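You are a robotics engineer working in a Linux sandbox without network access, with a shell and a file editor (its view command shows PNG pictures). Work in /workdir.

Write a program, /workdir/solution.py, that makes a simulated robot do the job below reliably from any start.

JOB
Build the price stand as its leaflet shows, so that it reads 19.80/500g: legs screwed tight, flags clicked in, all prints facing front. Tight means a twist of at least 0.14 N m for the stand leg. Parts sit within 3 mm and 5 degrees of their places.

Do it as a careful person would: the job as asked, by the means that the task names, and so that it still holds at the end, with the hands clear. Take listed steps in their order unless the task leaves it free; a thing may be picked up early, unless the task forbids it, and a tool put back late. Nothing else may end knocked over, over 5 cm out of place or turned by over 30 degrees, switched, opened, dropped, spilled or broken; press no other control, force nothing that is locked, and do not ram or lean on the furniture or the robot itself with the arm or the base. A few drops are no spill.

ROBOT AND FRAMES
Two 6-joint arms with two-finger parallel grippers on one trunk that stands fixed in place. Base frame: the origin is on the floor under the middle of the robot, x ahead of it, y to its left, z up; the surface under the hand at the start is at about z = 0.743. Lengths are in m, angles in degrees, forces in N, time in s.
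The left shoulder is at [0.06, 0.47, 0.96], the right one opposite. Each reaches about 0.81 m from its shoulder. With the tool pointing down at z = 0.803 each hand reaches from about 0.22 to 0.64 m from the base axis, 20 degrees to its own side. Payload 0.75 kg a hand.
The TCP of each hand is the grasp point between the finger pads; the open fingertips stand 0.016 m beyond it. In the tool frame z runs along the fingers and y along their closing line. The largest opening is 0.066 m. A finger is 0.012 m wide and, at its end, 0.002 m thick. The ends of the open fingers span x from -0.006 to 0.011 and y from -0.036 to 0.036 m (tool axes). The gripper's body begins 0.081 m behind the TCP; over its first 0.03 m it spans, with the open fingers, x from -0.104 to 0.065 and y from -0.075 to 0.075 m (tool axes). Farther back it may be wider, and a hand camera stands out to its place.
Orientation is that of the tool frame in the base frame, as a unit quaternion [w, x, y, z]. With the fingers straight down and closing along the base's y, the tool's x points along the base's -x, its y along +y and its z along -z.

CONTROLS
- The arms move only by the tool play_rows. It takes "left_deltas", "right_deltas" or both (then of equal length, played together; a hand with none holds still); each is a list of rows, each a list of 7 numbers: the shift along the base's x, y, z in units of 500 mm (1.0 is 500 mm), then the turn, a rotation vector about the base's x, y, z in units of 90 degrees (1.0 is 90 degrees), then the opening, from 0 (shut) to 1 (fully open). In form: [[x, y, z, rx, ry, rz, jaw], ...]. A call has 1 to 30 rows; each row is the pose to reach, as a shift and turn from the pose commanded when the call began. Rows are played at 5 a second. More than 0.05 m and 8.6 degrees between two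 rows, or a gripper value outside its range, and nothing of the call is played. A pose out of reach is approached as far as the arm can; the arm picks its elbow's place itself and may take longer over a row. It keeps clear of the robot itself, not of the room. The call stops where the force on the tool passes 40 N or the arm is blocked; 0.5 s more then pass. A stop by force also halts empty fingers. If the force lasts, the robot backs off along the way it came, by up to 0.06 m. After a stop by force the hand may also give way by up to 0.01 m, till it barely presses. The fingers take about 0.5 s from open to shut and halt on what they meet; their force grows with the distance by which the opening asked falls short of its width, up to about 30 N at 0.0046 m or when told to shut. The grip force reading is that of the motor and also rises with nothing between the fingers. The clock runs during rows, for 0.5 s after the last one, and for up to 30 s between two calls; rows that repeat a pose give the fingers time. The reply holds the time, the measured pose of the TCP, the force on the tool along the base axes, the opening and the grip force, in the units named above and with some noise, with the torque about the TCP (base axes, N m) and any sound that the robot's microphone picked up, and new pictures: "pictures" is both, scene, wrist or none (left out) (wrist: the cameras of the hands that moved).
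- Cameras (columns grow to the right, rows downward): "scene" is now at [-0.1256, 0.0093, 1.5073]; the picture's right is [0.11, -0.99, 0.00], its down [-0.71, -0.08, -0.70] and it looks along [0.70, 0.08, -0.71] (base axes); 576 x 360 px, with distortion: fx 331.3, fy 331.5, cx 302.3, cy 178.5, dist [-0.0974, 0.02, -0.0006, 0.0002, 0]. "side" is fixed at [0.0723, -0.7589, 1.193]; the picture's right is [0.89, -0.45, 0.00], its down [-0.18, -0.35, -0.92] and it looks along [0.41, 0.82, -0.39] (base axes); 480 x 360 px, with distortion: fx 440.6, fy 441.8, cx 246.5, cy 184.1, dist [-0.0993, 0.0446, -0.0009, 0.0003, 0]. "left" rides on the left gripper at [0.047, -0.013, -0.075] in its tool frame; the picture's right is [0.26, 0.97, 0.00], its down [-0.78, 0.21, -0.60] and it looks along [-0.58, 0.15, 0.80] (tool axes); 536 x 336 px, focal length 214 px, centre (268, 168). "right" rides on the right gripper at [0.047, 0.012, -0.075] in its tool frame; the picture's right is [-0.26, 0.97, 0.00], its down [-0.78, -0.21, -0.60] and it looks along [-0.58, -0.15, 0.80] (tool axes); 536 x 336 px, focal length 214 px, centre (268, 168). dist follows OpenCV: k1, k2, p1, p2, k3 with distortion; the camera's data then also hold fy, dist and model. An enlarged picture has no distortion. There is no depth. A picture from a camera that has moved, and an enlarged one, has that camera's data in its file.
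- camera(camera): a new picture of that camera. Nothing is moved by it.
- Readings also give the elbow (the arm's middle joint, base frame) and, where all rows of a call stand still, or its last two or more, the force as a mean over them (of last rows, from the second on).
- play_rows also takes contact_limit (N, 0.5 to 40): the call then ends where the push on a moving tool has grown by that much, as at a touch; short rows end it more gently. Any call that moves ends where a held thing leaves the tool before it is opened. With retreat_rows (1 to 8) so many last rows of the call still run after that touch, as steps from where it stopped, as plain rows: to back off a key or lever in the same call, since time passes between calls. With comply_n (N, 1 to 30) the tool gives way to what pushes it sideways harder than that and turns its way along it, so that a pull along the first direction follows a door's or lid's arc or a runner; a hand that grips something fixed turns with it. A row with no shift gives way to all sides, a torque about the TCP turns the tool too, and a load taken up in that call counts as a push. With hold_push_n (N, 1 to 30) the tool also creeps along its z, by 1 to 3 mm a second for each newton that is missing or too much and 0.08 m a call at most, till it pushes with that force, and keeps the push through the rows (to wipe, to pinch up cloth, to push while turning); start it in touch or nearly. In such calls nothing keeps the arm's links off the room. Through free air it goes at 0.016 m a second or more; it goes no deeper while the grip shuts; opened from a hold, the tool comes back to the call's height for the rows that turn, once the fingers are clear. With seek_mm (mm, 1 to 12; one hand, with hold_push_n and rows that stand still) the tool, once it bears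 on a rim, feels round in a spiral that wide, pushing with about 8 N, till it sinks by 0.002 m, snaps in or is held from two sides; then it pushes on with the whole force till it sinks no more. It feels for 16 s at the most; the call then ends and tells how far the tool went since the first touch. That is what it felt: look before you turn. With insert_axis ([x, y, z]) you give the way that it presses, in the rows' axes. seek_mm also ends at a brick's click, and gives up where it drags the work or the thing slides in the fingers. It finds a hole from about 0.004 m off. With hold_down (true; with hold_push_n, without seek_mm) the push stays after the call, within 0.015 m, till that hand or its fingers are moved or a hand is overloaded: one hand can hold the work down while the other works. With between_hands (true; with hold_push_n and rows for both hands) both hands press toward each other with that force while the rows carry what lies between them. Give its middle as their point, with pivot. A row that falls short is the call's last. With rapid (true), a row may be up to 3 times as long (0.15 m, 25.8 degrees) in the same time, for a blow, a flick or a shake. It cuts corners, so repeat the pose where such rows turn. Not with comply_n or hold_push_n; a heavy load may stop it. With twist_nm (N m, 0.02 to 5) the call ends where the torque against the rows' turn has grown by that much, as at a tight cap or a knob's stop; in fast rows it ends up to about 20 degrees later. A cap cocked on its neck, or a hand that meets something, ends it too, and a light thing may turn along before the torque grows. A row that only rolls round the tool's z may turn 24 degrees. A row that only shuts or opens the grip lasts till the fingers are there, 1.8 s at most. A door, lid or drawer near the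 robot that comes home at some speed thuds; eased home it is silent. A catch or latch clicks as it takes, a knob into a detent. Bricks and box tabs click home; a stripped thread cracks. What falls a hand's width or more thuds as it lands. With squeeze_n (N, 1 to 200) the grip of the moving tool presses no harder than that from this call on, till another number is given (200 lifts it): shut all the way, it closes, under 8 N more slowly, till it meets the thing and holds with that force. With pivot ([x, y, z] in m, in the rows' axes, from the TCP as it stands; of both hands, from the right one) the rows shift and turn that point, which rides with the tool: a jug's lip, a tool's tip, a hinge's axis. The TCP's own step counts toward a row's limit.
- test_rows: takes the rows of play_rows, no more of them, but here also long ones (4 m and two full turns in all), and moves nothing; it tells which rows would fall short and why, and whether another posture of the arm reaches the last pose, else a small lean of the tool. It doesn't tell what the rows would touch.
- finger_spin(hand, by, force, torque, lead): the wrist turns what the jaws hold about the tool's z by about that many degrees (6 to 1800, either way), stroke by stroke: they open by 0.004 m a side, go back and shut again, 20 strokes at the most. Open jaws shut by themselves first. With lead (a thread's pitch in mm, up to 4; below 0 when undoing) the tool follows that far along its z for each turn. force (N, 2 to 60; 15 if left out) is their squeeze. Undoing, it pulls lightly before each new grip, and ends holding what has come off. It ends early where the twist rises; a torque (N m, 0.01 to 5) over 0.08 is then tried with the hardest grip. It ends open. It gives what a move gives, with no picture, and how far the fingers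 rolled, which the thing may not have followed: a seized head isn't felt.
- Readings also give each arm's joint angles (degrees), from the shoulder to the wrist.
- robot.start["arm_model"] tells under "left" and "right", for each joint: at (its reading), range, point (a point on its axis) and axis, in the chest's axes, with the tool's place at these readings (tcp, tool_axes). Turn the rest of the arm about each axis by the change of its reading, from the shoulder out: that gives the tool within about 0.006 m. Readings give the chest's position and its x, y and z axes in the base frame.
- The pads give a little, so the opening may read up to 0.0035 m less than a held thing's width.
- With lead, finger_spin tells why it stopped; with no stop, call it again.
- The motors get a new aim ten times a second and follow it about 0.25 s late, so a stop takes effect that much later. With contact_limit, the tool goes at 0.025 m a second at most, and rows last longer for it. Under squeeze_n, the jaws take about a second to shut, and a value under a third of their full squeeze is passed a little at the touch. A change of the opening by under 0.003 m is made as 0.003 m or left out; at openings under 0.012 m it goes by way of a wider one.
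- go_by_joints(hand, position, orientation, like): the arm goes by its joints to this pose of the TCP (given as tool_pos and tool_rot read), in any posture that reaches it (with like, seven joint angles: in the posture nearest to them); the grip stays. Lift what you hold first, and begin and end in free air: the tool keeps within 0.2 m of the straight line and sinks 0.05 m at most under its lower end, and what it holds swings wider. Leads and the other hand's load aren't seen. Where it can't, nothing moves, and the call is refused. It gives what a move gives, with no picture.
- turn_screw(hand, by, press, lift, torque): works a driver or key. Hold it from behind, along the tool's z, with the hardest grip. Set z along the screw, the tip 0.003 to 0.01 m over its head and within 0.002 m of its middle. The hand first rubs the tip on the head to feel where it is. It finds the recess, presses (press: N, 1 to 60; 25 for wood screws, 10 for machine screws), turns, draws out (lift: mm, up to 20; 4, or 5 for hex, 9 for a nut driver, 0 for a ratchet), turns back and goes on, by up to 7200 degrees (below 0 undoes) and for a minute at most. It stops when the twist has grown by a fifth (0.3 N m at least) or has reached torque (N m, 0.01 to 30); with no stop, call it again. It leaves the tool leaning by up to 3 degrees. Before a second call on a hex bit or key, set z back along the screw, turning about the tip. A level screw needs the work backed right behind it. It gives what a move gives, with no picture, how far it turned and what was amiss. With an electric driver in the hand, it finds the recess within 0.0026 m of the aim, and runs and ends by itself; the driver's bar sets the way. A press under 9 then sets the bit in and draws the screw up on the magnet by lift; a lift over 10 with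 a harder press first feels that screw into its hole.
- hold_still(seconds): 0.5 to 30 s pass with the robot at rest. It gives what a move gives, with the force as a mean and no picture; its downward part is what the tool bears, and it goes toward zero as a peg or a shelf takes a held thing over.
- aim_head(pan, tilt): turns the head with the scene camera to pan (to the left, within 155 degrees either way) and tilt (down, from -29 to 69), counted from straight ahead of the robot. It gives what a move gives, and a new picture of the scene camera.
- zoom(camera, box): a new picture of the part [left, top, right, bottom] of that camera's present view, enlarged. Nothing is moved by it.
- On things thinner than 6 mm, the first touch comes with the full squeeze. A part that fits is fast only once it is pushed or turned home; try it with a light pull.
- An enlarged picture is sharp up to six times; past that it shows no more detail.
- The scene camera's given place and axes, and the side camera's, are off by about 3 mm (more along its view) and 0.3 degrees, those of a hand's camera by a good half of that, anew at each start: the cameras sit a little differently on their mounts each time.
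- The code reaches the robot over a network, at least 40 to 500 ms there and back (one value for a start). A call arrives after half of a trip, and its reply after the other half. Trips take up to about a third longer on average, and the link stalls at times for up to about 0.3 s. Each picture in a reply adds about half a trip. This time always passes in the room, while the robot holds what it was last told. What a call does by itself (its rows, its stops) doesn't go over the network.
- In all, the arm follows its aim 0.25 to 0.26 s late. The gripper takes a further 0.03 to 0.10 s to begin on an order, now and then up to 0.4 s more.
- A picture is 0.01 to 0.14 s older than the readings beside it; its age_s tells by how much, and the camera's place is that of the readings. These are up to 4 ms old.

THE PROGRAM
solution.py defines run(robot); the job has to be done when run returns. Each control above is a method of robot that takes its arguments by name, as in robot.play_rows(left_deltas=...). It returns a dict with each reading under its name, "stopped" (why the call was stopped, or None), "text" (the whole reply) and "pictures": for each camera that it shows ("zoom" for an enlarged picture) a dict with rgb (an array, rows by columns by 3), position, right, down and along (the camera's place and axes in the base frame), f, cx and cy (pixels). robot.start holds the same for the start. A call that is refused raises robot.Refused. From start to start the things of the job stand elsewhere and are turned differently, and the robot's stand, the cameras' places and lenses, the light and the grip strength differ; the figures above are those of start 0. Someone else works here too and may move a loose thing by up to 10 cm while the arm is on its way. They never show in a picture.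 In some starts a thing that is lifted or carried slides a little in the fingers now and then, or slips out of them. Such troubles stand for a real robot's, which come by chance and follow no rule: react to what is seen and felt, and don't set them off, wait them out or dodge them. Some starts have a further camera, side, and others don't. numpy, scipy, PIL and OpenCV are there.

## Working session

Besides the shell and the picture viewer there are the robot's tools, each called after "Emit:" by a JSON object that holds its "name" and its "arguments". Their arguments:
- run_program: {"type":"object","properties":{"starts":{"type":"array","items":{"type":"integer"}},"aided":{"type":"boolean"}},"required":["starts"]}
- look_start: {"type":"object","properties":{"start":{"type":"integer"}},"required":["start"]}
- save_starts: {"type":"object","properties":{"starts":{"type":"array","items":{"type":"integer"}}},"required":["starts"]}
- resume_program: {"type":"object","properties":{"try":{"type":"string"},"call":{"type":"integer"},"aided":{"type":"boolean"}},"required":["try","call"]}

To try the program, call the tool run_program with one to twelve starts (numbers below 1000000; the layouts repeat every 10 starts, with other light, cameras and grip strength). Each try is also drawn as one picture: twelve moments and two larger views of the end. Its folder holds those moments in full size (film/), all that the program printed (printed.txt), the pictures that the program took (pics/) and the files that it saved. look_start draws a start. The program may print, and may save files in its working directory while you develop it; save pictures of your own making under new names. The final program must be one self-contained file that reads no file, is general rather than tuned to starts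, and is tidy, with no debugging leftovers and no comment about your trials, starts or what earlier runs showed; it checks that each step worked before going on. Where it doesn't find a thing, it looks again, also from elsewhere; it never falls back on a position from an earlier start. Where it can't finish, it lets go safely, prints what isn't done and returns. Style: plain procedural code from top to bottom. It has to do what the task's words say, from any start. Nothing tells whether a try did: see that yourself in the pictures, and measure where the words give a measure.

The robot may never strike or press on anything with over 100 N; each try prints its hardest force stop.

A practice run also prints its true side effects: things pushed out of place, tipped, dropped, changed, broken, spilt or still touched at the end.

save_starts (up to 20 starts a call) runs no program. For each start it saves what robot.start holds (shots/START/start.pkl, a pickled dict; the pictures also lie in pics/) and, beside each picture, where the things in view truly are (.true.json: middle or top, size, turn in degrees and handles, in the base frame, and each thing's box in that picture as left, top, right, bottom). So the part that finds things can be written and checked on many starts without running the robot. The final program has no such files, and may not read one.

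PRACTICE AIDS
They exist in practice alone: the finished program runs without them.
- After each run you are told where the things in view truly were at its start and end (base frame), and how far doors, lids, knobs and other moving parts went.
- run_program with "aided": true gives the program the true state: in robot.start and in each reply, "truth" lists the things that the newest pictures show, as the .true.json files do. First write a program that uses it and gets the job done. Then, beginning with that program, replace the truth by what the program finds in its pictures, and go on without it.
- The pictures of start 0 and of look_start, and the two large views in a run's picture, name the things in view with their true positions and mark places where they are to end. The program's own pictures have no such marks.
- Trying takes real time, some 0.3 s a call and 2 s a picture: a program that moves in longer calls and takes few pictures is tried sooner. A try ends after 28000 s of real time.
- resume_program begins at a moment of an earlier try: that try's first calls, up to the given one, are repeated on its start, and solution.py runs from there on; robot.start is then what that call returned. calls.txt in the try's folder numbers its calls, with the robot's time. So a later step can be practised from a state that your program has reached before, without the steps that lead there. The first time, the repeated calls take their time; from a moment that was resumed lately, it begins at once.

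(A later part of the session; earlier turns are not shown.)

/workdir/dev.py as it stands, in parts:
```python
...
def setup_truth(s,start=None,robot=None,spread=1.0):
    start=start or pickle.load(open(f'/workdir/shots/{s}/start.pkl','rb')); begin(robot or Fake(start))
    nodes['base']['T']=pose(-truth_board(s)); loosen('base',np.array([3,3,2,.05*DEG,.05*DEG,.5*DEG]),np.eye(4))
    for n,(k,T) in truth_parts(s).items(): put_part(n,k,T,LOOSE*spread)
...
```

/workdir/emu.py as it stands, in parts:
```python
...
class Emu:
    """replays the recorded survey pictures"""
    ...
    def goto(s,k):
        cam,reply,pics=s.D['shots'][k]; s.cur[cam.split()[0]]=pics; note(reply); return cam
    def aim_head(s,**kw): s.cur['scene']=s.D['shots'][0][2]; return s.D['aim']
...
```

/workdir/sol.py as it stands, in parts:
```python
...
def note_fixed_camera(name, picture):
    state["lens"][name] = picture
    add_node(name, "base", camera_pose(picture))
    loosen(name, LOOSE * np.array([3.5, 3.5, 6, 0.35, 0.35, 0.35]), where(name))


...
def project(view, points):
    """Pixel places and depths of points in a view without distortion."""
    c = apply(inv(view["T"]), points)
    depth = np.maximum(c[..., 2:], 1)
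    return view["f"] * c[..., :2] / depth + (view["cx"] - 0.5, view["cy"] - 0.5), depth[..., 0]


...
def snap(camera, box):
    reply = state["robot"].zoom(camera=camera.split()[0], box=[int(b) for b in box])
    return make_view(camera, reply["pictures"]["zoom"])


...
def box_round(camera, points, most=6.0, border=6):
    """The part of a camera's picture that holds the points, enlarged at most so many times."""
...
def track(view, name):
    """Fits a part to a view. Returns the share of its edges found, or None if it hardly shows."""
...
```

```bash
cd /workdir && cat src/p6.py dev.py emu.py tmp/t4.py; cat py build.sh
```

```text
# ---------------------------------------------------------------------------- looking

def look(camera, points, most=6.0, first=()):
    view = snap(camera, box_round(camera, points, most))
    return track_all(view, first)


def corners(name):
    return apply(where(name), shape_of(name)["corners"])


def round_about(point, radius):
    return point + radius * np.vstack([np.eye(3), -np.eye(3)])


def aim_head():
    robot = state["robot"]
    way = apply(inv(where("base")), (0, 0, 20)) - 1000 * np.array(state["lens"]["scene"]["position"])
    reply = note(robot.aim_head(pan=float(np.arctan2(way[1], way[0]) / DEG),
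                                tilt=float(np.arctan2(-way[2], np.hypot(*way[:2])) / DEG)))
    note_fixed_camera("scene", reply["pictures"]["scene"])


def inspect(hand, name):
    """Looks at a part with a hand's camera and the head's. Tells whether it is where it was thought."""
    fits = [look(camera, round_about(middle(name), shape_of(name)["radius"] + 12), 4, [name]).get(name)
            for camera in ("scene", hand + " camera")]
    return any(fit and fit["support"] > 0.6 for fit in fits)


# ---------------------------------------------------------------------------- taking

def take(name, step):
    hand, arm = step["hand"], arms[step["hand"]]
    grasp = inv(where(name)) @ step["tool"]
    square = inv(where(name)) @ step["square"]
    park(OTHER[hand])
    arm["jaw"] = min(step["width"] + 2 * FINGER_GAP, FULL_OPENING)
    if not travel(hand, step["tool"] @ up(-BACK_OFF)) or not inspect(hand, name):
        return False
    for back in (16, 0):
        slide(hand, where(name) @ grasp @ up(-back))
        inspect(hand, name)
    set_jaw(hand, 0)
    print(name, "width", arm["opening"])
    put_part(name, parts[name]["kind"], where(hand) @ inv(square), LOOSE * (1.5, 0.6, 1.5, 2, 4, 2), hand,
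             where(hand) @ pose(FINGERTIP))
    arm["held"] = name
    slide(hand, up(LIFT) @ where(hand))
    return inspect(hand, name)


# ---------------------------------------------------------------------------- putting

def best_alike(name, goal):
    """Of the poses that are as good as the goal, the one that suits the holding hand best."""
    hand, options = nodes[name]["parent"], alike(parts[name]["kind"], goal)
    widths = np.full(len(options), round(arms[hand]["opening"] + 1.5))
    costs = stance_costs(hand, options @ inv(nodes[name]["T"]), widths, obstacles([name]))
    return options[costs.argmin()]


def put(name, parent, place, depth):
    """Lowers the held part into its place, which lies so deep under a rim."""
    hand, shape = nodes[name]["parent"], shape_of(name)
    place = inv(where(parent)) @ best_alike(name, where(parent) @ place)
    end = shape["corners"][::2].copy()

    def tool(height):
        return where(parent) @ up(height) @ place @ inv(nodes[name]["T"])

    def offset():
        return apply(inv(where(parent)) @ where(name), end) - apply(place, end)

    def watch():
        spot = apply(where(parent) @ up(depth) @ place, end)
        points = np.vstack([round_about(spot.mean(0), 35), spot, corners(name)])
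        return [look(camera, points, 5, [name]).get(name) for camera in ("scene", hand + " camera")]

    if not travel(hand, tool(depth + 20)):
        return False
    watch()
    for attempt in range(8):
        slide(hand, tool(depth + 3))
        watch()
        before = offset().mean(0)
        slide(hand, tool(max(depth - 7, -3)), 2.5, learn=False)
        print(name, "hover", before, "then", offset().mean(0), "depth", depth)
        if offset()[:, 2].mean() < max(depth - 3.5, 1.5):
            break
        ring = [pose((r * np.cos(a), r * np.sin(a), 0)) @ tool(depth - 5)
                for r, a in zip(np.r_[np.linspace(0.5, 2.5, 16), 1, 0], np.arange(18) * np.pi / 4)]
        follow(hand, joints_at(hand, np.array(ring) @ inv(nodes[hand]["T"])), False)
        print(name, "wiggled", offset().mean(0))
        if parent != "board":
            loosen("foot", RESTING * 0.5)
        if offset()[:, 2].mean() < max(depth - 3, 1.5):
            break
    else:
        return False
    if depth > 4:
        slide(hand, tool(-4), 3, learn=False)
        print(name, "bottom", offset().mean(0))
    watch()
    print(name, "seen", offset().mean(0), six_(inv(place) @ inv(where(parent)) @ where(name)))
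    return True


def six_(T):
    return np.r_[T[:3, 3], rotvec(T[:3, :3]) / DEG]


def let_go(name, parent):
    hand, arm = nodes[name]["parent"], arms[nodes[name]["parent"]]
    send({hand: [command_for(hand, arm["q"])]})
    hang(name, parent)
    loosen(name, LOOSE * (0.7, 0.7, 1.5, 1.5, 1.5, 1.5))
    arm["held"] = None
    set_jaw(hand, arm["opening"] + 1.5 + 2 * FINGER_GAP)
    slide(hand, where(hand) @ up(-BACK_OFF), 8)
    return inspect(hand, name)


# ---------------------------------------------------------------------------- screwing

def stroke_options(name):
    """The longest clockwise stroke about a leg: its hand and tool poses in the leg's frame."""
    boxes, best = obstacles([name]), (0, None, None)
    yaws = turn(EZ, -np.arange(0, 720, 7.5) * DEG)
    axis = pose(where(name)[:3, 3])
    for hand in HANDS:
        balls = tool_balls(hand, 18 + 2 * FINGER_GAP)
        for tilt in (0, -7, 7, -14, 14, -22, 22, -30, 30):
            tools = yaws @ up(38) @ turn(EY, (180 + tilt) * DEG) @ pose(-FINGERTIP + 5 * EZ)
            q = joints_at(hand, axis @ tools)
            fine = joint_room(q) > 2 * DEG
            if fine.any():
                fine[fine] = clearance(hand, q[fine], balls, boxes, False) > 4
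            first = 0
            for k in range(1, len(q)):
                if not (fine[k] and fine[k - 1] and np.abs(q[k] - q[k - 1]).max() < 15 * DEG):
                    first = k
                worth = min(k - first, 32) / (1 + abs(tilt) / 12)
                if worth > best[0]:
                    best = (worth, hand, tools[first:k + 1])
    return best[1:]


def stroke(hand, postures, push, **options):
    steps = np.diff(np.vstack([arms[hand]["q"], postures]), axis=0)
    commands = [command_for(hand, q, np.clip(d / (0.05 * DEG), -1, 1), -push * EZ)
                for q, d in zip(postures, steps)]
    return send({hand: commands + commands[-1:]}, **options)


def twist_on(hand):
    """The clockwise twist that a hand keeps up, by its torque reading and by its wrist's lag."""
    arm = arms[hand]
    replies = [note(state["robot"].hold_still(seconds=0.5)) for _ in range(2)]
    felt = -np.mean([reply[hand + "_moment"] for reply in replies], 0) @ links(hand, arm["q"])[6][:3, 2]
    lag = (joints_for(hand, arm["command"]) - joints_for(hand, command_for(hand, arm["q"])))[5]
    return felt, lag * joint_signs(hand)[5] * STIFFNESS[5]


def screw(name, stud):
    """Turns a leg down its stud till the fingers slip at a twist well over the one asked for."""
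    hand, tools = stroke_options(name)
    park(OTHER[hand])

    def axis():
        return pose(apply(where("foot"), (0, stud, FOOT_TOP + 1)))

    arms[hand]["jaw"] = 18 + 2 * FINGER_GAP + 3
    if not travel(hand, axis() @ tools[0] @ up(-BACK_OFF)) or not inspect(hand, name):
        return False
    tight = False
    for _ in range(14):
        slide(hand, axis() @ tools[0])
        postures = joints_at(hand, axis() @ tools @ inv(nodes[hand]["T"]))
        set_jaw(hand, 0)
        stopped = stroke(hand, postures[1:], 3, twist_nm=0.12)
        k = np.abs(postures[:, 5] - arms[hand]["q"][5]).argmin()
        print(name, "stroke", k, len(postures), arms[hand]["opening"], stopped, nodes[name]["T"][2, 3], twist_on(hand))
        if stopped:
            for more in range(2):
                q = joints_at(hand, axis() @ turn(EZ, -5 * DEG) @ inv(axis()) @ where(hand) @ inv(nodes[hand]["T"]))
                stroke(hand, np.array([q]), 3)
                print("  more", twist_on(hand), arms[hand]["opening"], (q - arms[hand]["q"]) / DEG)
            tight = True
        set_jaw(hand, 18 + 2 * FINGER_GAP + 3)
        loosen(name, LOOSE * (0.1, 0.1, 1.2, 0.3, 0.3, 0))
        loosen("foot", RESTING * 1.5)
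        if not tight:
            follow(hand, postures[k::-1])
        else:
            slide(hand, where(hand) @ up(-BACK_OFF), 8)
        inspect(hand, name)
        if tight:
            break
    return tight


def bring(name, parent, place, depth):
    for _ in range(6):
        step = plan(name, where(parent) @ place)
        if step is None or not take(name, step):
            return False
        if step["final"]:
            return put(name, parent, place, depth) and let_go(name, parent)
        put(name, "board", step["target"], 0)
        let_go(name, "board")
    return False
"""dev helpers: truth, drawing"""
import re, sys, json, glob, pickle, time
sys.path.insert(0,'/workdir')
import numpy as np, cv2
import sol
from sol import *
np.set_printoptions(precision=2,suppress=True,linewidth=200)
NAMES={'tile rail':('rail','rail'),'yuan tile':('yuan','tile30'),'number one tile':('one','tile30'),'number nine tile':('nine','tile30'),'point tile':('point','tile16'),
 'number eight tile':('eight','tile30'),'number zero tile':('zero','tile30'),'weight tile':('weight','tile44'),'red name card':('card','card'),'orange star flag':('star','star'),
 'green round flag':('round','round'),'number five tile':('five','tile30'),'number three tile':('three','tile30'),'number seven tile':('seven','tile30'),'stand foot':('foot','foot')}
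def truth_things(s):
    seen={}
    for f in glob.glob(f'/workdir/shots/{s%10}/pics/*.true.json')+glob.glob(f'/workdir/shots/{s%10+10}/pics/*.true.json'):
        for t in json.load(open(f))['things']:
            n=t['name']
            if n=='stand leg': n='leg L' if t['centre'][1]>[x for x in (-0.01,-0.01,0.04,-0.01,0.09,-0.11,-0.01,-0.04,0.09,0.09)][s%10] else 'leg R'
            seen[n]=t
    return seen
def truth_board(s):
    c=truth_things(s)['red name card']['centre']; return np.array([c[0]*1000-140,c[1]*1000,751])
def truth_parts(s):
    """approximate poses in board frame (lying/leaning orientation only approximate)"""
    th=truth_things(s); o=truth_board(s); out={}
    for n,t in th.items():
        if n not in NAMES and not n.startswith('leg'): continue
        name,kind=NAMES.get(n,(n,'leg')); c=np.array(t['centre'])*1000-o
        R=turn(EZ,(t['yaw']+90)*DEG)
        if t['tilt']>5: R=R@turn(EY,t['tilt']*DEG)
        out[name]=(kind,pose(c)@R@pose(-SHAPES[kind]['centre']))
    for name,kind,T in (('foot','foot',pose((-25,0,0))),('seven','tile30',pose((116,225,29))),('three','tile30',pose((-58,225,29))),('five','tile30',pose((-116,-225,29)))):
        out.setdefault(name,(kind,T))
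    return out
def save(im,f='/workdir/tmp/a.png'): cv2.imwrite(f,np.ascontiguousarray(im[...,::-1]))
def overlay(view,sc=2,names=None):
    im=cv2.resize((255*(view['rgb']/255.)**0.7).astype(np.uint8),None,fx=sc,fy=sc,interpolation=cv2.INTER_CUBIC)
    for n in names or parts:
        e=seen_edges(view,shape_of(n),where(n),solids([n]),most=900)
        if len(e)<3: continue
        px,nr,_=edge_lines(view,e,np.zeros(3)); r,st=nearest_edges(view,px,nr,1.2)
        for p,a in zip(px,r):
            x,y=((p+0.5)*sc).astype(int); im[max(y-1,0):y+1,max(x-1,0):x+1]=(0,255,0) if abs(a)<1.2 else (255,0,255)
    return im
def grid(ims,cols):
    h=max(i.shape[0] for i in ims); w=max(i.shape[1] for i in ims); ims=[np.pad(i,((0,h-i.shape[0]),(0,w-i.shape[1]),(0,0))) for i in ims]
    while len(ims)%cols: ims.append(ims[0]*0)
    return np.vstack([np.hstack(ims[i:i+cols]) for i in range(0,len(ims),cols)])
def six(T): return np.r_[T[:3,3],rotvec(T[:3,:3])/DEG]
def sd(name,other='board',centre=None): return np.sqrt(np.diag(doubt(name,other,middle(name) if centre is None else centre)))/LOOSE
class Fake:
    def __init__(s,start): s.start=start
def setup_truth(s,start=None,robot=None,spread=1.0):
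    start=start or pickle.load(open(f'/workdir/shots/{s}/start.pkl','rb')); begin(robot or Fake(start))
    nodes['base']['T']=pose(-truth_board(s)); loosen('base',np.array([3,3,2,.05*DEG,.05*DEG,.5*DEG]),np.eye(4))
    for n,(k,T) in truth_parts(s).items(): put_part(n,k,T,LOOSE*spread)
class Rec:
    """records all calls"""
    def __init__(s,robot): s.robot=robot; s.start=robot.start; s.Refused=robot.Refused; s.log=[]; s.n=0
    def __getattr__(s,name):
        def call(**kw):
            s.n+=1
            r=getattr(s.robot,name)(**kw)
            for l in r.get('text','').split('\n'):
                if l and not re.match(r'(left_|right_|clock|chest|head pan|(left|right) joints allow)',l) and name not in('zoom','camera','aim_head'): log('   TEXT',s.n,l[:200])
            s.log.append((name,kw,{k:v for k,v in r.items() if k!='pictures'})); return r
        return call
    def dump(s): pickle.dump((s.start,s.log),open('log.pkl','wb'))
VIEWS=[]
def hook_views(out='ov'):
    import os; os.makedirs(out,exist_ok=True); orig=sol.track_all
    def track_all(view,first=()):
        f=orig(view,first); n=state['robot'].n
        cv2.imwrite('%s/%04d_%s.jpg'%(out,n,view['camera'].split()[0]),overlay(view,1.5)[...,::-1],[cv2.IMWRITE_JPEG_QUALITY,92])
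        log('  look',n,view['camera'],'%.2fmm/px'%(np.linalg.norm(middle(first[0])-view['T'][:3,3])/view['f']) if first else '',' '.join('%s %.2f/%d'%(k,x['support'],x['surprise']) for k,x in f.items()))
        return f
    sol.track_all=track_all
def log(*a):
    with open('log.txt','a') as f: print(*a,file=f)
def hook_moves():
    sol.print=lambda *a: log('>>',state['robot'].n,*[np.round(x,2) if isinstance(x,(float,tuple)) else x for x in a])
    orig=sol.follow
    def follow(hand,postures,*a,**k):
        r=orig(hand,postures,*a,**k); T=links(hand,postures[-1])[6]; A=links(hand,arms[hand]['q'])[6]
        log('  move',state['robot'].n,hand,len(postures),'miss',(arms[hand]['q']-postures[-1])/DEG,between(T,A,T[:3,3])[:3],r or '')
        return r
    sol.follow=follow
def start_truth(robot,s):
    """dev start: truth for parts, short calibration"""
    rec=Rec(robot); setup_truth(s,robot.start,rec); hook_views(); hook_moves()
    note_fixed_camera('scene',robot.start['pictures']['scene'])
    for h in HANDS:
        take_command(h); f=calibrate_mount(h); log('mount',h,f and f['support'],six(nodes[h+' camera']['T']))
    for h in HANDS: sol.track_all(snap(h+' camera',(0,0,536,336)))
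    for h in HANDS: park(h)
    aim_head()
    for x in (-90,90):
        for y in (-140,140): look('scene',round_about(np.array([x,y,0]),130))
    return rec
def checkpoint(tag):
    st={k:v for k,v in state.items() if k not in('robot','reply')}; n=state['robot'].n
    pickle.dump((st,nodes,parts,arms,n),open('ck_%s.pkl'%tag.replace(' ',''),'wb')); log('CHECKPOINT',tag,n)
def restore(robot,f):
    st,no,pa,ar,n=pickle.load(open('/workdir/runs/'+f,'rb')); rec=Rec(robot); rec.n=n
    for a,b in ((state,st),(nodes,no),(parts,pa),(arms,ar)): a.clear(); a.update(b)
    for h in HANDS: arms[h]['command']=None
    state['robot']=rec; hook_views(); hook_moves(); return rec

def start_no():
    import os; return int(os.getcwd().split('start')[-1].split('_')[0])
from dev import *
def dec(p):
    if p['rgb'].ndim!=3: p['rgb']=cv2.imdecode(p['rgb'],1)
    return p
class Emu:
    """replays the recorded survey pictures"""
    def __init__(s,n):
        s.D=pickle.load(open('/workdir/data/s%d.pkl'%n,'rb')); s.start=s.D['start']; s.n=0; s.cur={h:s.D['mount'][h] for h in HANDS}; s.Refused=ValueError
    def goto(s,k):
        cam,reply,pics=s.D['shots'][k]; s.cur[cam.split()[0]]=pics; note(reply); return cam
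    def aim_head(s,**kw): s.cur['scene']=s.D['shots'][0][2]; return s.D['aim']
    def zoom(s,camera,box):
        s.n+=1; pics=[dec(p) for p in s.cur[camera]]; lens=state['lens'][camera if camera=='scene' else camera+' camera']
        h,w=lens['rgb'].shape[:2]; z=min(w/(box[2]-box[0]),h/(box[3]-box[1])); f=lens['f']*z
        c=(np.array([box[0]+box[2],box[1]+box[3]])/2-(lens['cx'],lens['cy']))/lens['f']; u=c.copy(); k1,k2=lens.get('dist',(0,0))[:2]
        for _ in range(5): r2=u@u; u=c/(1+k1*r2+k2*r2*r2)
        cx,cy=w/2-f*u[0],h/2-f*u[1]; out=np.zeros((h,w,3),np.uint8)
        for p in pics:
            k=f/p['f']; src=p['rgb'] if k>0.7 else cv2.GaussianBlur(p['rgb'],(0,0),0.45/k)
            M=np.array([[k,0,cx-0.5-k*(p['cx']-0.5)],[0,k,cy-0.5-k*(p['cy']-0.5)]])
            im=cv2.warpAffine(src,M,(w,h),flags=cv2.INTER_CUBIC,borderMode=cv2.BORDER_REPLICATE); m=cv2.warpAffine(np.ones(src.shape[:2],np.uint8),M,(w,h),flags=0)>0
            out[m]=im[m]
        return dict(pictures=dict(zoom=dict(rgb=out,f=f,cx=cx,cy=cy)))
from emu import *
ims=[]
for s in range(30,40):
    e=Emu(s); setup_truth(s,e.start,e); note_fixed_camera('scene',e.aim_head()['pictures']['scene']); e.goto(0)
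    print(s,[c for c,_,_ in e.D['shots']],[len(p) for _,_,p in e.D['shots']], round(state['lens']['scene']['f']))
    v=snap('scene',box_round('scene',np.array([(x,y,0) for x in(-220,240) for y in(-340,340)],float))); ims.append(v['rgb'])
    if s in(30,35):
        e.goto(len(e.D['shots'])-1); ims.append(snap(e.D['shots'][-1][0],(0,0,536,336))['rgb'])
save(grid(ims,3))
#!/bin/bash
export OMP_NUM_THREADS=1 OPENBLAS_NUM_THREADS=1 PYTHONPATH=/workdir:$PYTHONPATH; cd /workdir; ./build.sh; exec python3 "$@"
#!/bin/bash
cd /workdir && cat src/p[0-9].py > sol.py
```

```bash
cd /workdir && cat solution.py && ./py tmp/t4.py && python3 -c "
import cv2; im=cv2.imread('/workdir/tmp/a.png'); print(im.shape)"
```

```text
import sys; sys.path.insert(0,'/workdir')
from dev import *
def mosaic(rec,cam,boxes):
    out=[]
    for b in boxes:
        p=rec.robot.zoom(camera=cam.split()[0],box=[int(x) for x in b])['pictures']['zoom']
        p=dict(p); p['rgb']=cv2.imencode('.png',p['rgb'])[1]; p['box']=b; out.append(p)
    return out
def run(robot):
    s=start_no(); rec=Rec(robot); setup_truth(s,robot.start,rec); hook_moves()
    note_fixed_camera('scene',robot.start['pictures']['scene'])
    D=dict(start=robot.start,mount={},shots=[])
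    for h in HANDS:
        D['mount'][h]=mosaic(rec,h+' camera',[(0,0,536,336)]); take_command(h); calibrate_mount(h)
    for h in HANDS: park(h)
    way=np.array([450,0,750])-1000*np.array(state['lens']['scene']['position'])
    reply=note(rec.aim_head(pan=float(np.arctan2(way[1],way[0])/DEG),tilt=float(np.arctan2(-way[2],np.hypot(*way[:2]))/DEG)))
    note_fixed_camera('scene',reply['pictures']['scene']); D['aim']=reply
    px=lens_pixels('scene',np.array([(x,y,z) for x in(-230,240) for y in(-350,350) for z in(0,130)],float)); lo,hi=np.clip(px.min(0),0,999),np.minimum(px.max(0),(576,360))
    boxes=[(0,0,576,360)]+[(x,y,x+96,y+60) for x in np.linspace(lo[0],hi[0]-96,int((hi[0]-lo[0])/92)+1).round() for y in np.linspace(lo[1],hi[1]-60,int((hi[1]-lo[1])/57)+1).round()]
    D['shots'].append(('scene',reply,mosaic(rec,'scene',boxes)))
    for p,dirs in (((0,200,0),[(0,0,1),(-0.3,0.3,1)]),((0,-200,0),[(0,0,1),(-0.3,-0.3,1)]),((190,0,0),[(0.1,0,1),(0,0.3,1),(0,-0.3,1),(-0.1,0.5,1),(-0.1,-0.5,1)])):
        cam=look_from(np.array(p,float),dirs,330); log(p,cam,cam and six(where(cam)))
        if cam:
            boxes=[(0,0,536,336)]+[(x,y,x+134,y+84) for x in(70,201,332) for y in(10,91,172)]
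            D['shots'].append((cam,{k:v for k,v in state['reply'].items()},mosaic(rec,cam,boxes)))
    pickle.dump(D,open('/workdir/data/s%d.pkl'%s,'wb'))
30 ['scene', 'left camera', 'right camera', 'left camera'] [10, 10, 10, 10] 284
31 ['scene', 'left camera', 'right camera', 'left camera'] [13, 10, 10, 10] 335
32 ['scene', 'left camera', 'right camera', 'left camera'] [10, 10, 10, 10] 283
33 ['scene', 'left camera', 'right camera', 'left camera'] [13, 10, 10, 10] 309
34 ['scene', 'left camera', 'right camera', 'left camera'] [13, 10, 10, 10] 324
35 ['scene', 'left camera', 'right camera', 'right camera'] [10, 10, 10, 10] 259
36 ['scene', 'left camera', 'right camera', 'left camera'] [13, 10, 10, 10] 293
37 ['scene', 'left camera', 'right camera', 'left camera'] [10, 10, 10, 10] 292
38 ['scene', 'left camera', 'right camera', 'left camera'] [13, 10, 10, 10] 312
39 ['scene', 'left camera', 'right camera', 'left camera'] [13, 10, 10, 10] 312
(1440, 1728, 3)
```

View /workdir/tmp/a.png

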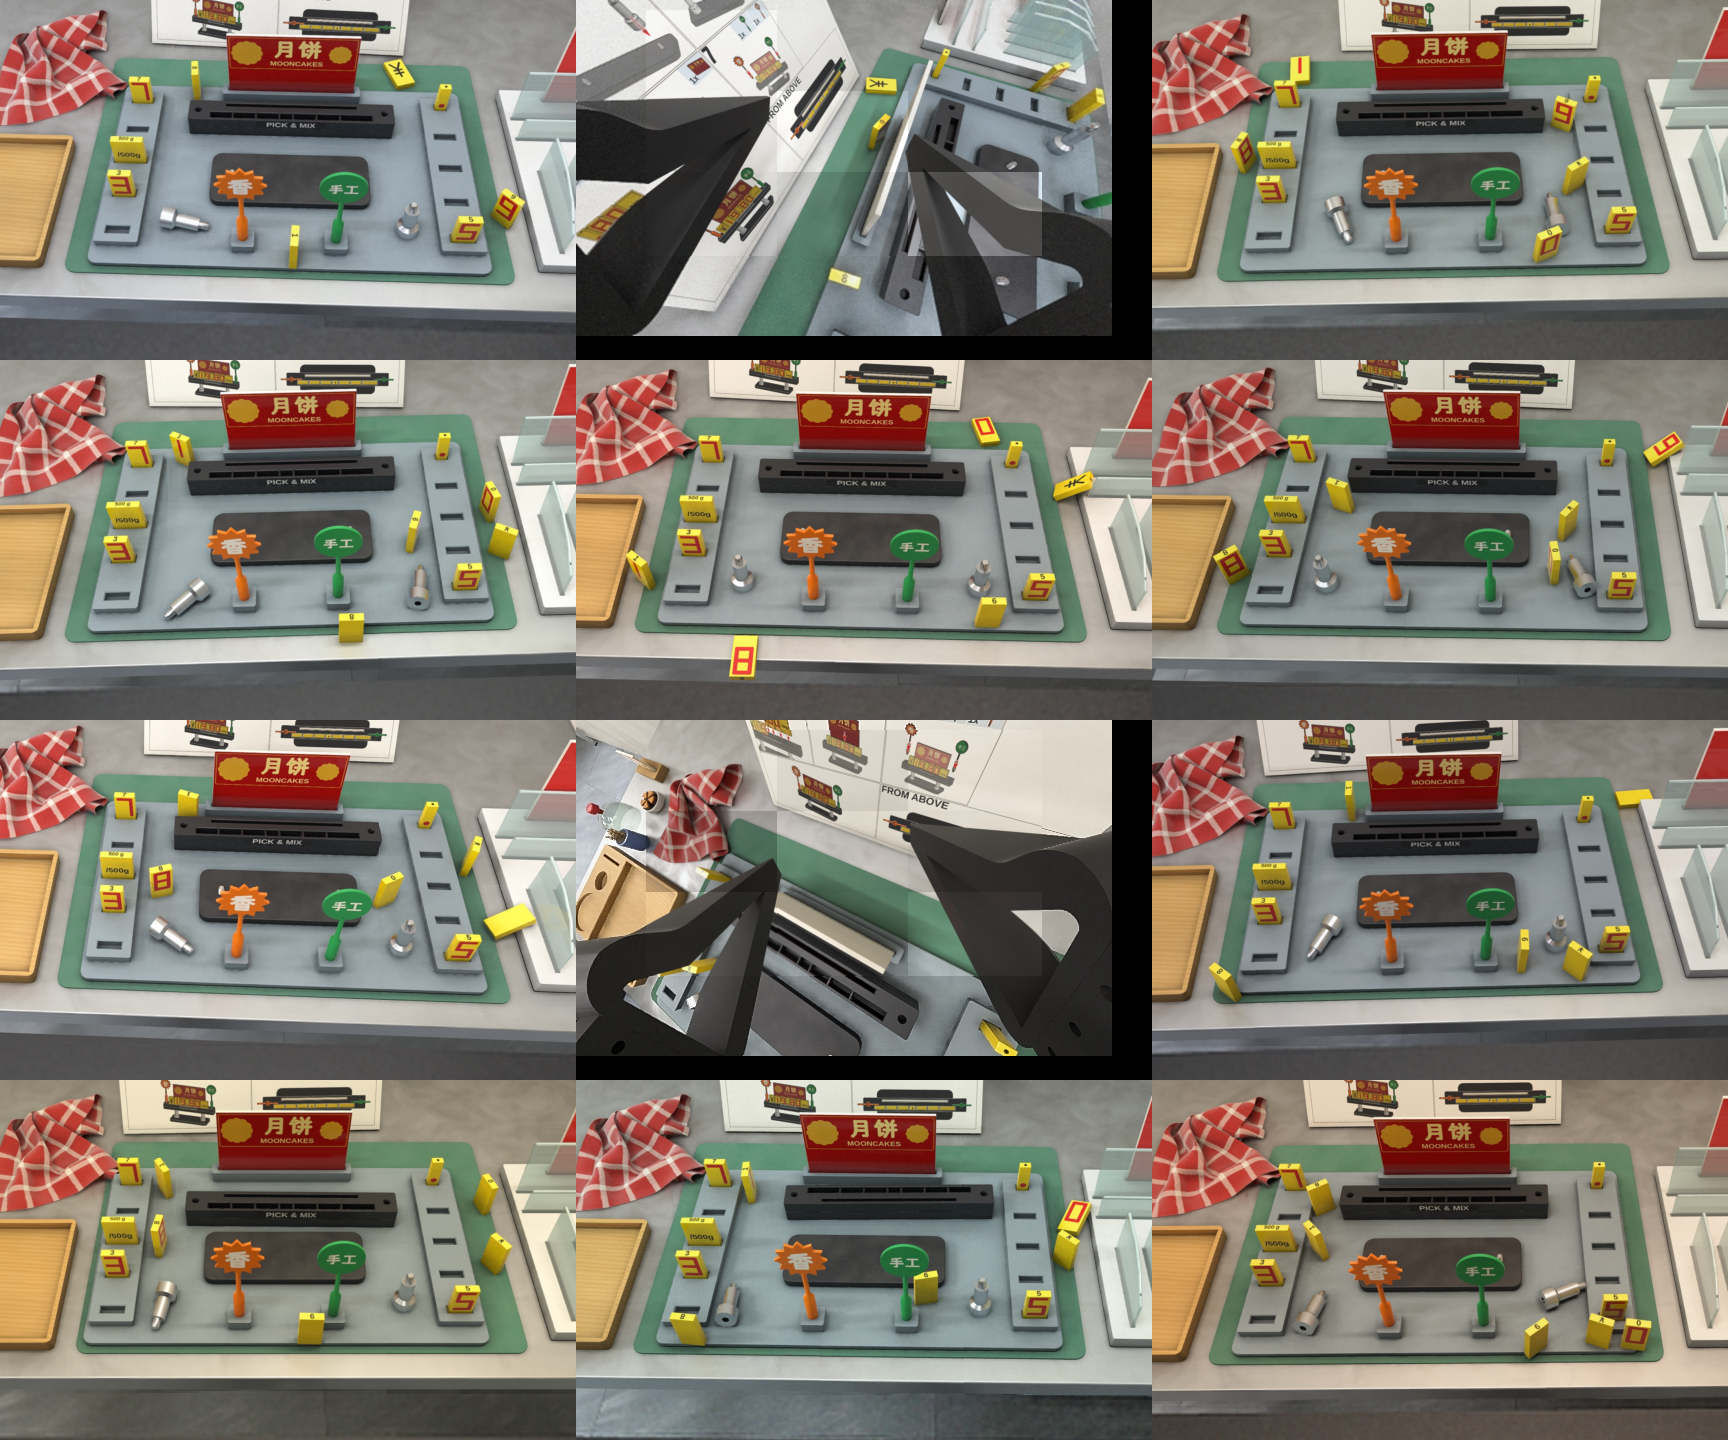

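```bash
cd /workdir && cat > tmp/c1.py <<'E'
from emu import *
pts={'board':(20,150,0),'mat':(100,275,-8),'foot':(0,0,12),'railtop':(80,-120,34),'railfront':(61,100,17),'card':(137.5,0,40),'star':(-127.5,78,128),'round':(-127.5,-60,148),'tilefront':(-5,225,50),'tiletop':(0,243,57),'wood':(-50,400,-5)}
rows={k:[] for k in pts}
for s in range(30,40):
    e=Emu(s); setup_truth(s,e.start,e); note_fixed_camera('scene',e.aim_head()['pictures']['scene']); e.goto(0)
    for _ in range(2):
        v=snap('scene',box_round('scene',np.array([(x,y,0) for x in(-220,240) for y in(-340,340)],float))); track(v,'board')
    for k,p in pts.items():
        v=snap('scene',box_round('scene',np.array([p],float)))
        px,_=project(v,np.array([p],float)); x,y=px[0].astype(int)
        if 2<x<570 and 2<y<355: rows[k].append(np.median(v['rgb'][y-2:y+3,x-2:x+3].reshape(-1,3),0))
for k,r in rows.items():
    r=np.array(r); print(k,' '.join('%d,%d,%d'%tuple(x) for x in r))
E
./py tmp/c1.py
```

```text
board 157,169,178 151,161,160 161,175,178 158,164,162 111,117,113 183,164,68 142,150,152 139,144,130 145,162,161 140,137,126
mat 102,144,125 99,138,112 104,146,122 104,140,113 93,129,105 107,147,122 93,127,106 172,157,138 98,142,118 99,128,97
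foot 70,67,69 66,64,61 70,68,67 69,63,61 62,59,57 70,66,64 62,59,58 68,63,55 63,63,62 70,62,55
railtop 65,65,67 64,61,59 66,65,64 64,60,57 59,57,55 69,66,65 59,57,56 154,161,147 63,62,62 66,58,53
railfront 36,41,44 34,36,38 37,40,42 38,40,39 32,35,35 39,42,43 29,31,32 7,7,6 36,38,39 34,33,30
card 119,14,14 115,16,14 119,15,12 121,14,12 105,12,11 134,14,12 96,10,10 117,31,27 106,13,10 105,9,6
star 177,87,26 171,84,25 189,95,31 176,82,24 171,85,27 208,101,25 139,66,23 162,75,16 163,83,27 154,71,22
round 35,110,62 36,107,56 39,117,58 35,105,53 31,98,50 46,132,71 29,83,44 33,99,46 33,106,56 27,78,36
tilefront 183,161,36 179,156,31 192,166,34 188,156,32 168,145,28 213,180,34 158,133,30 180,150,28 167,148,33 161,130,26
tiletop 250,248,109 245,245,104 255,255,98 253,249,93 238,231,89 255,255,108 249,231,75 254,249,81 249,245,92 247,229,85
wood 214,174,113 211,168,102 217,174,109 218,168,101 207,164,101 236,187,117 201,156,98 231,177,97 220,185,115 216,159,90
```

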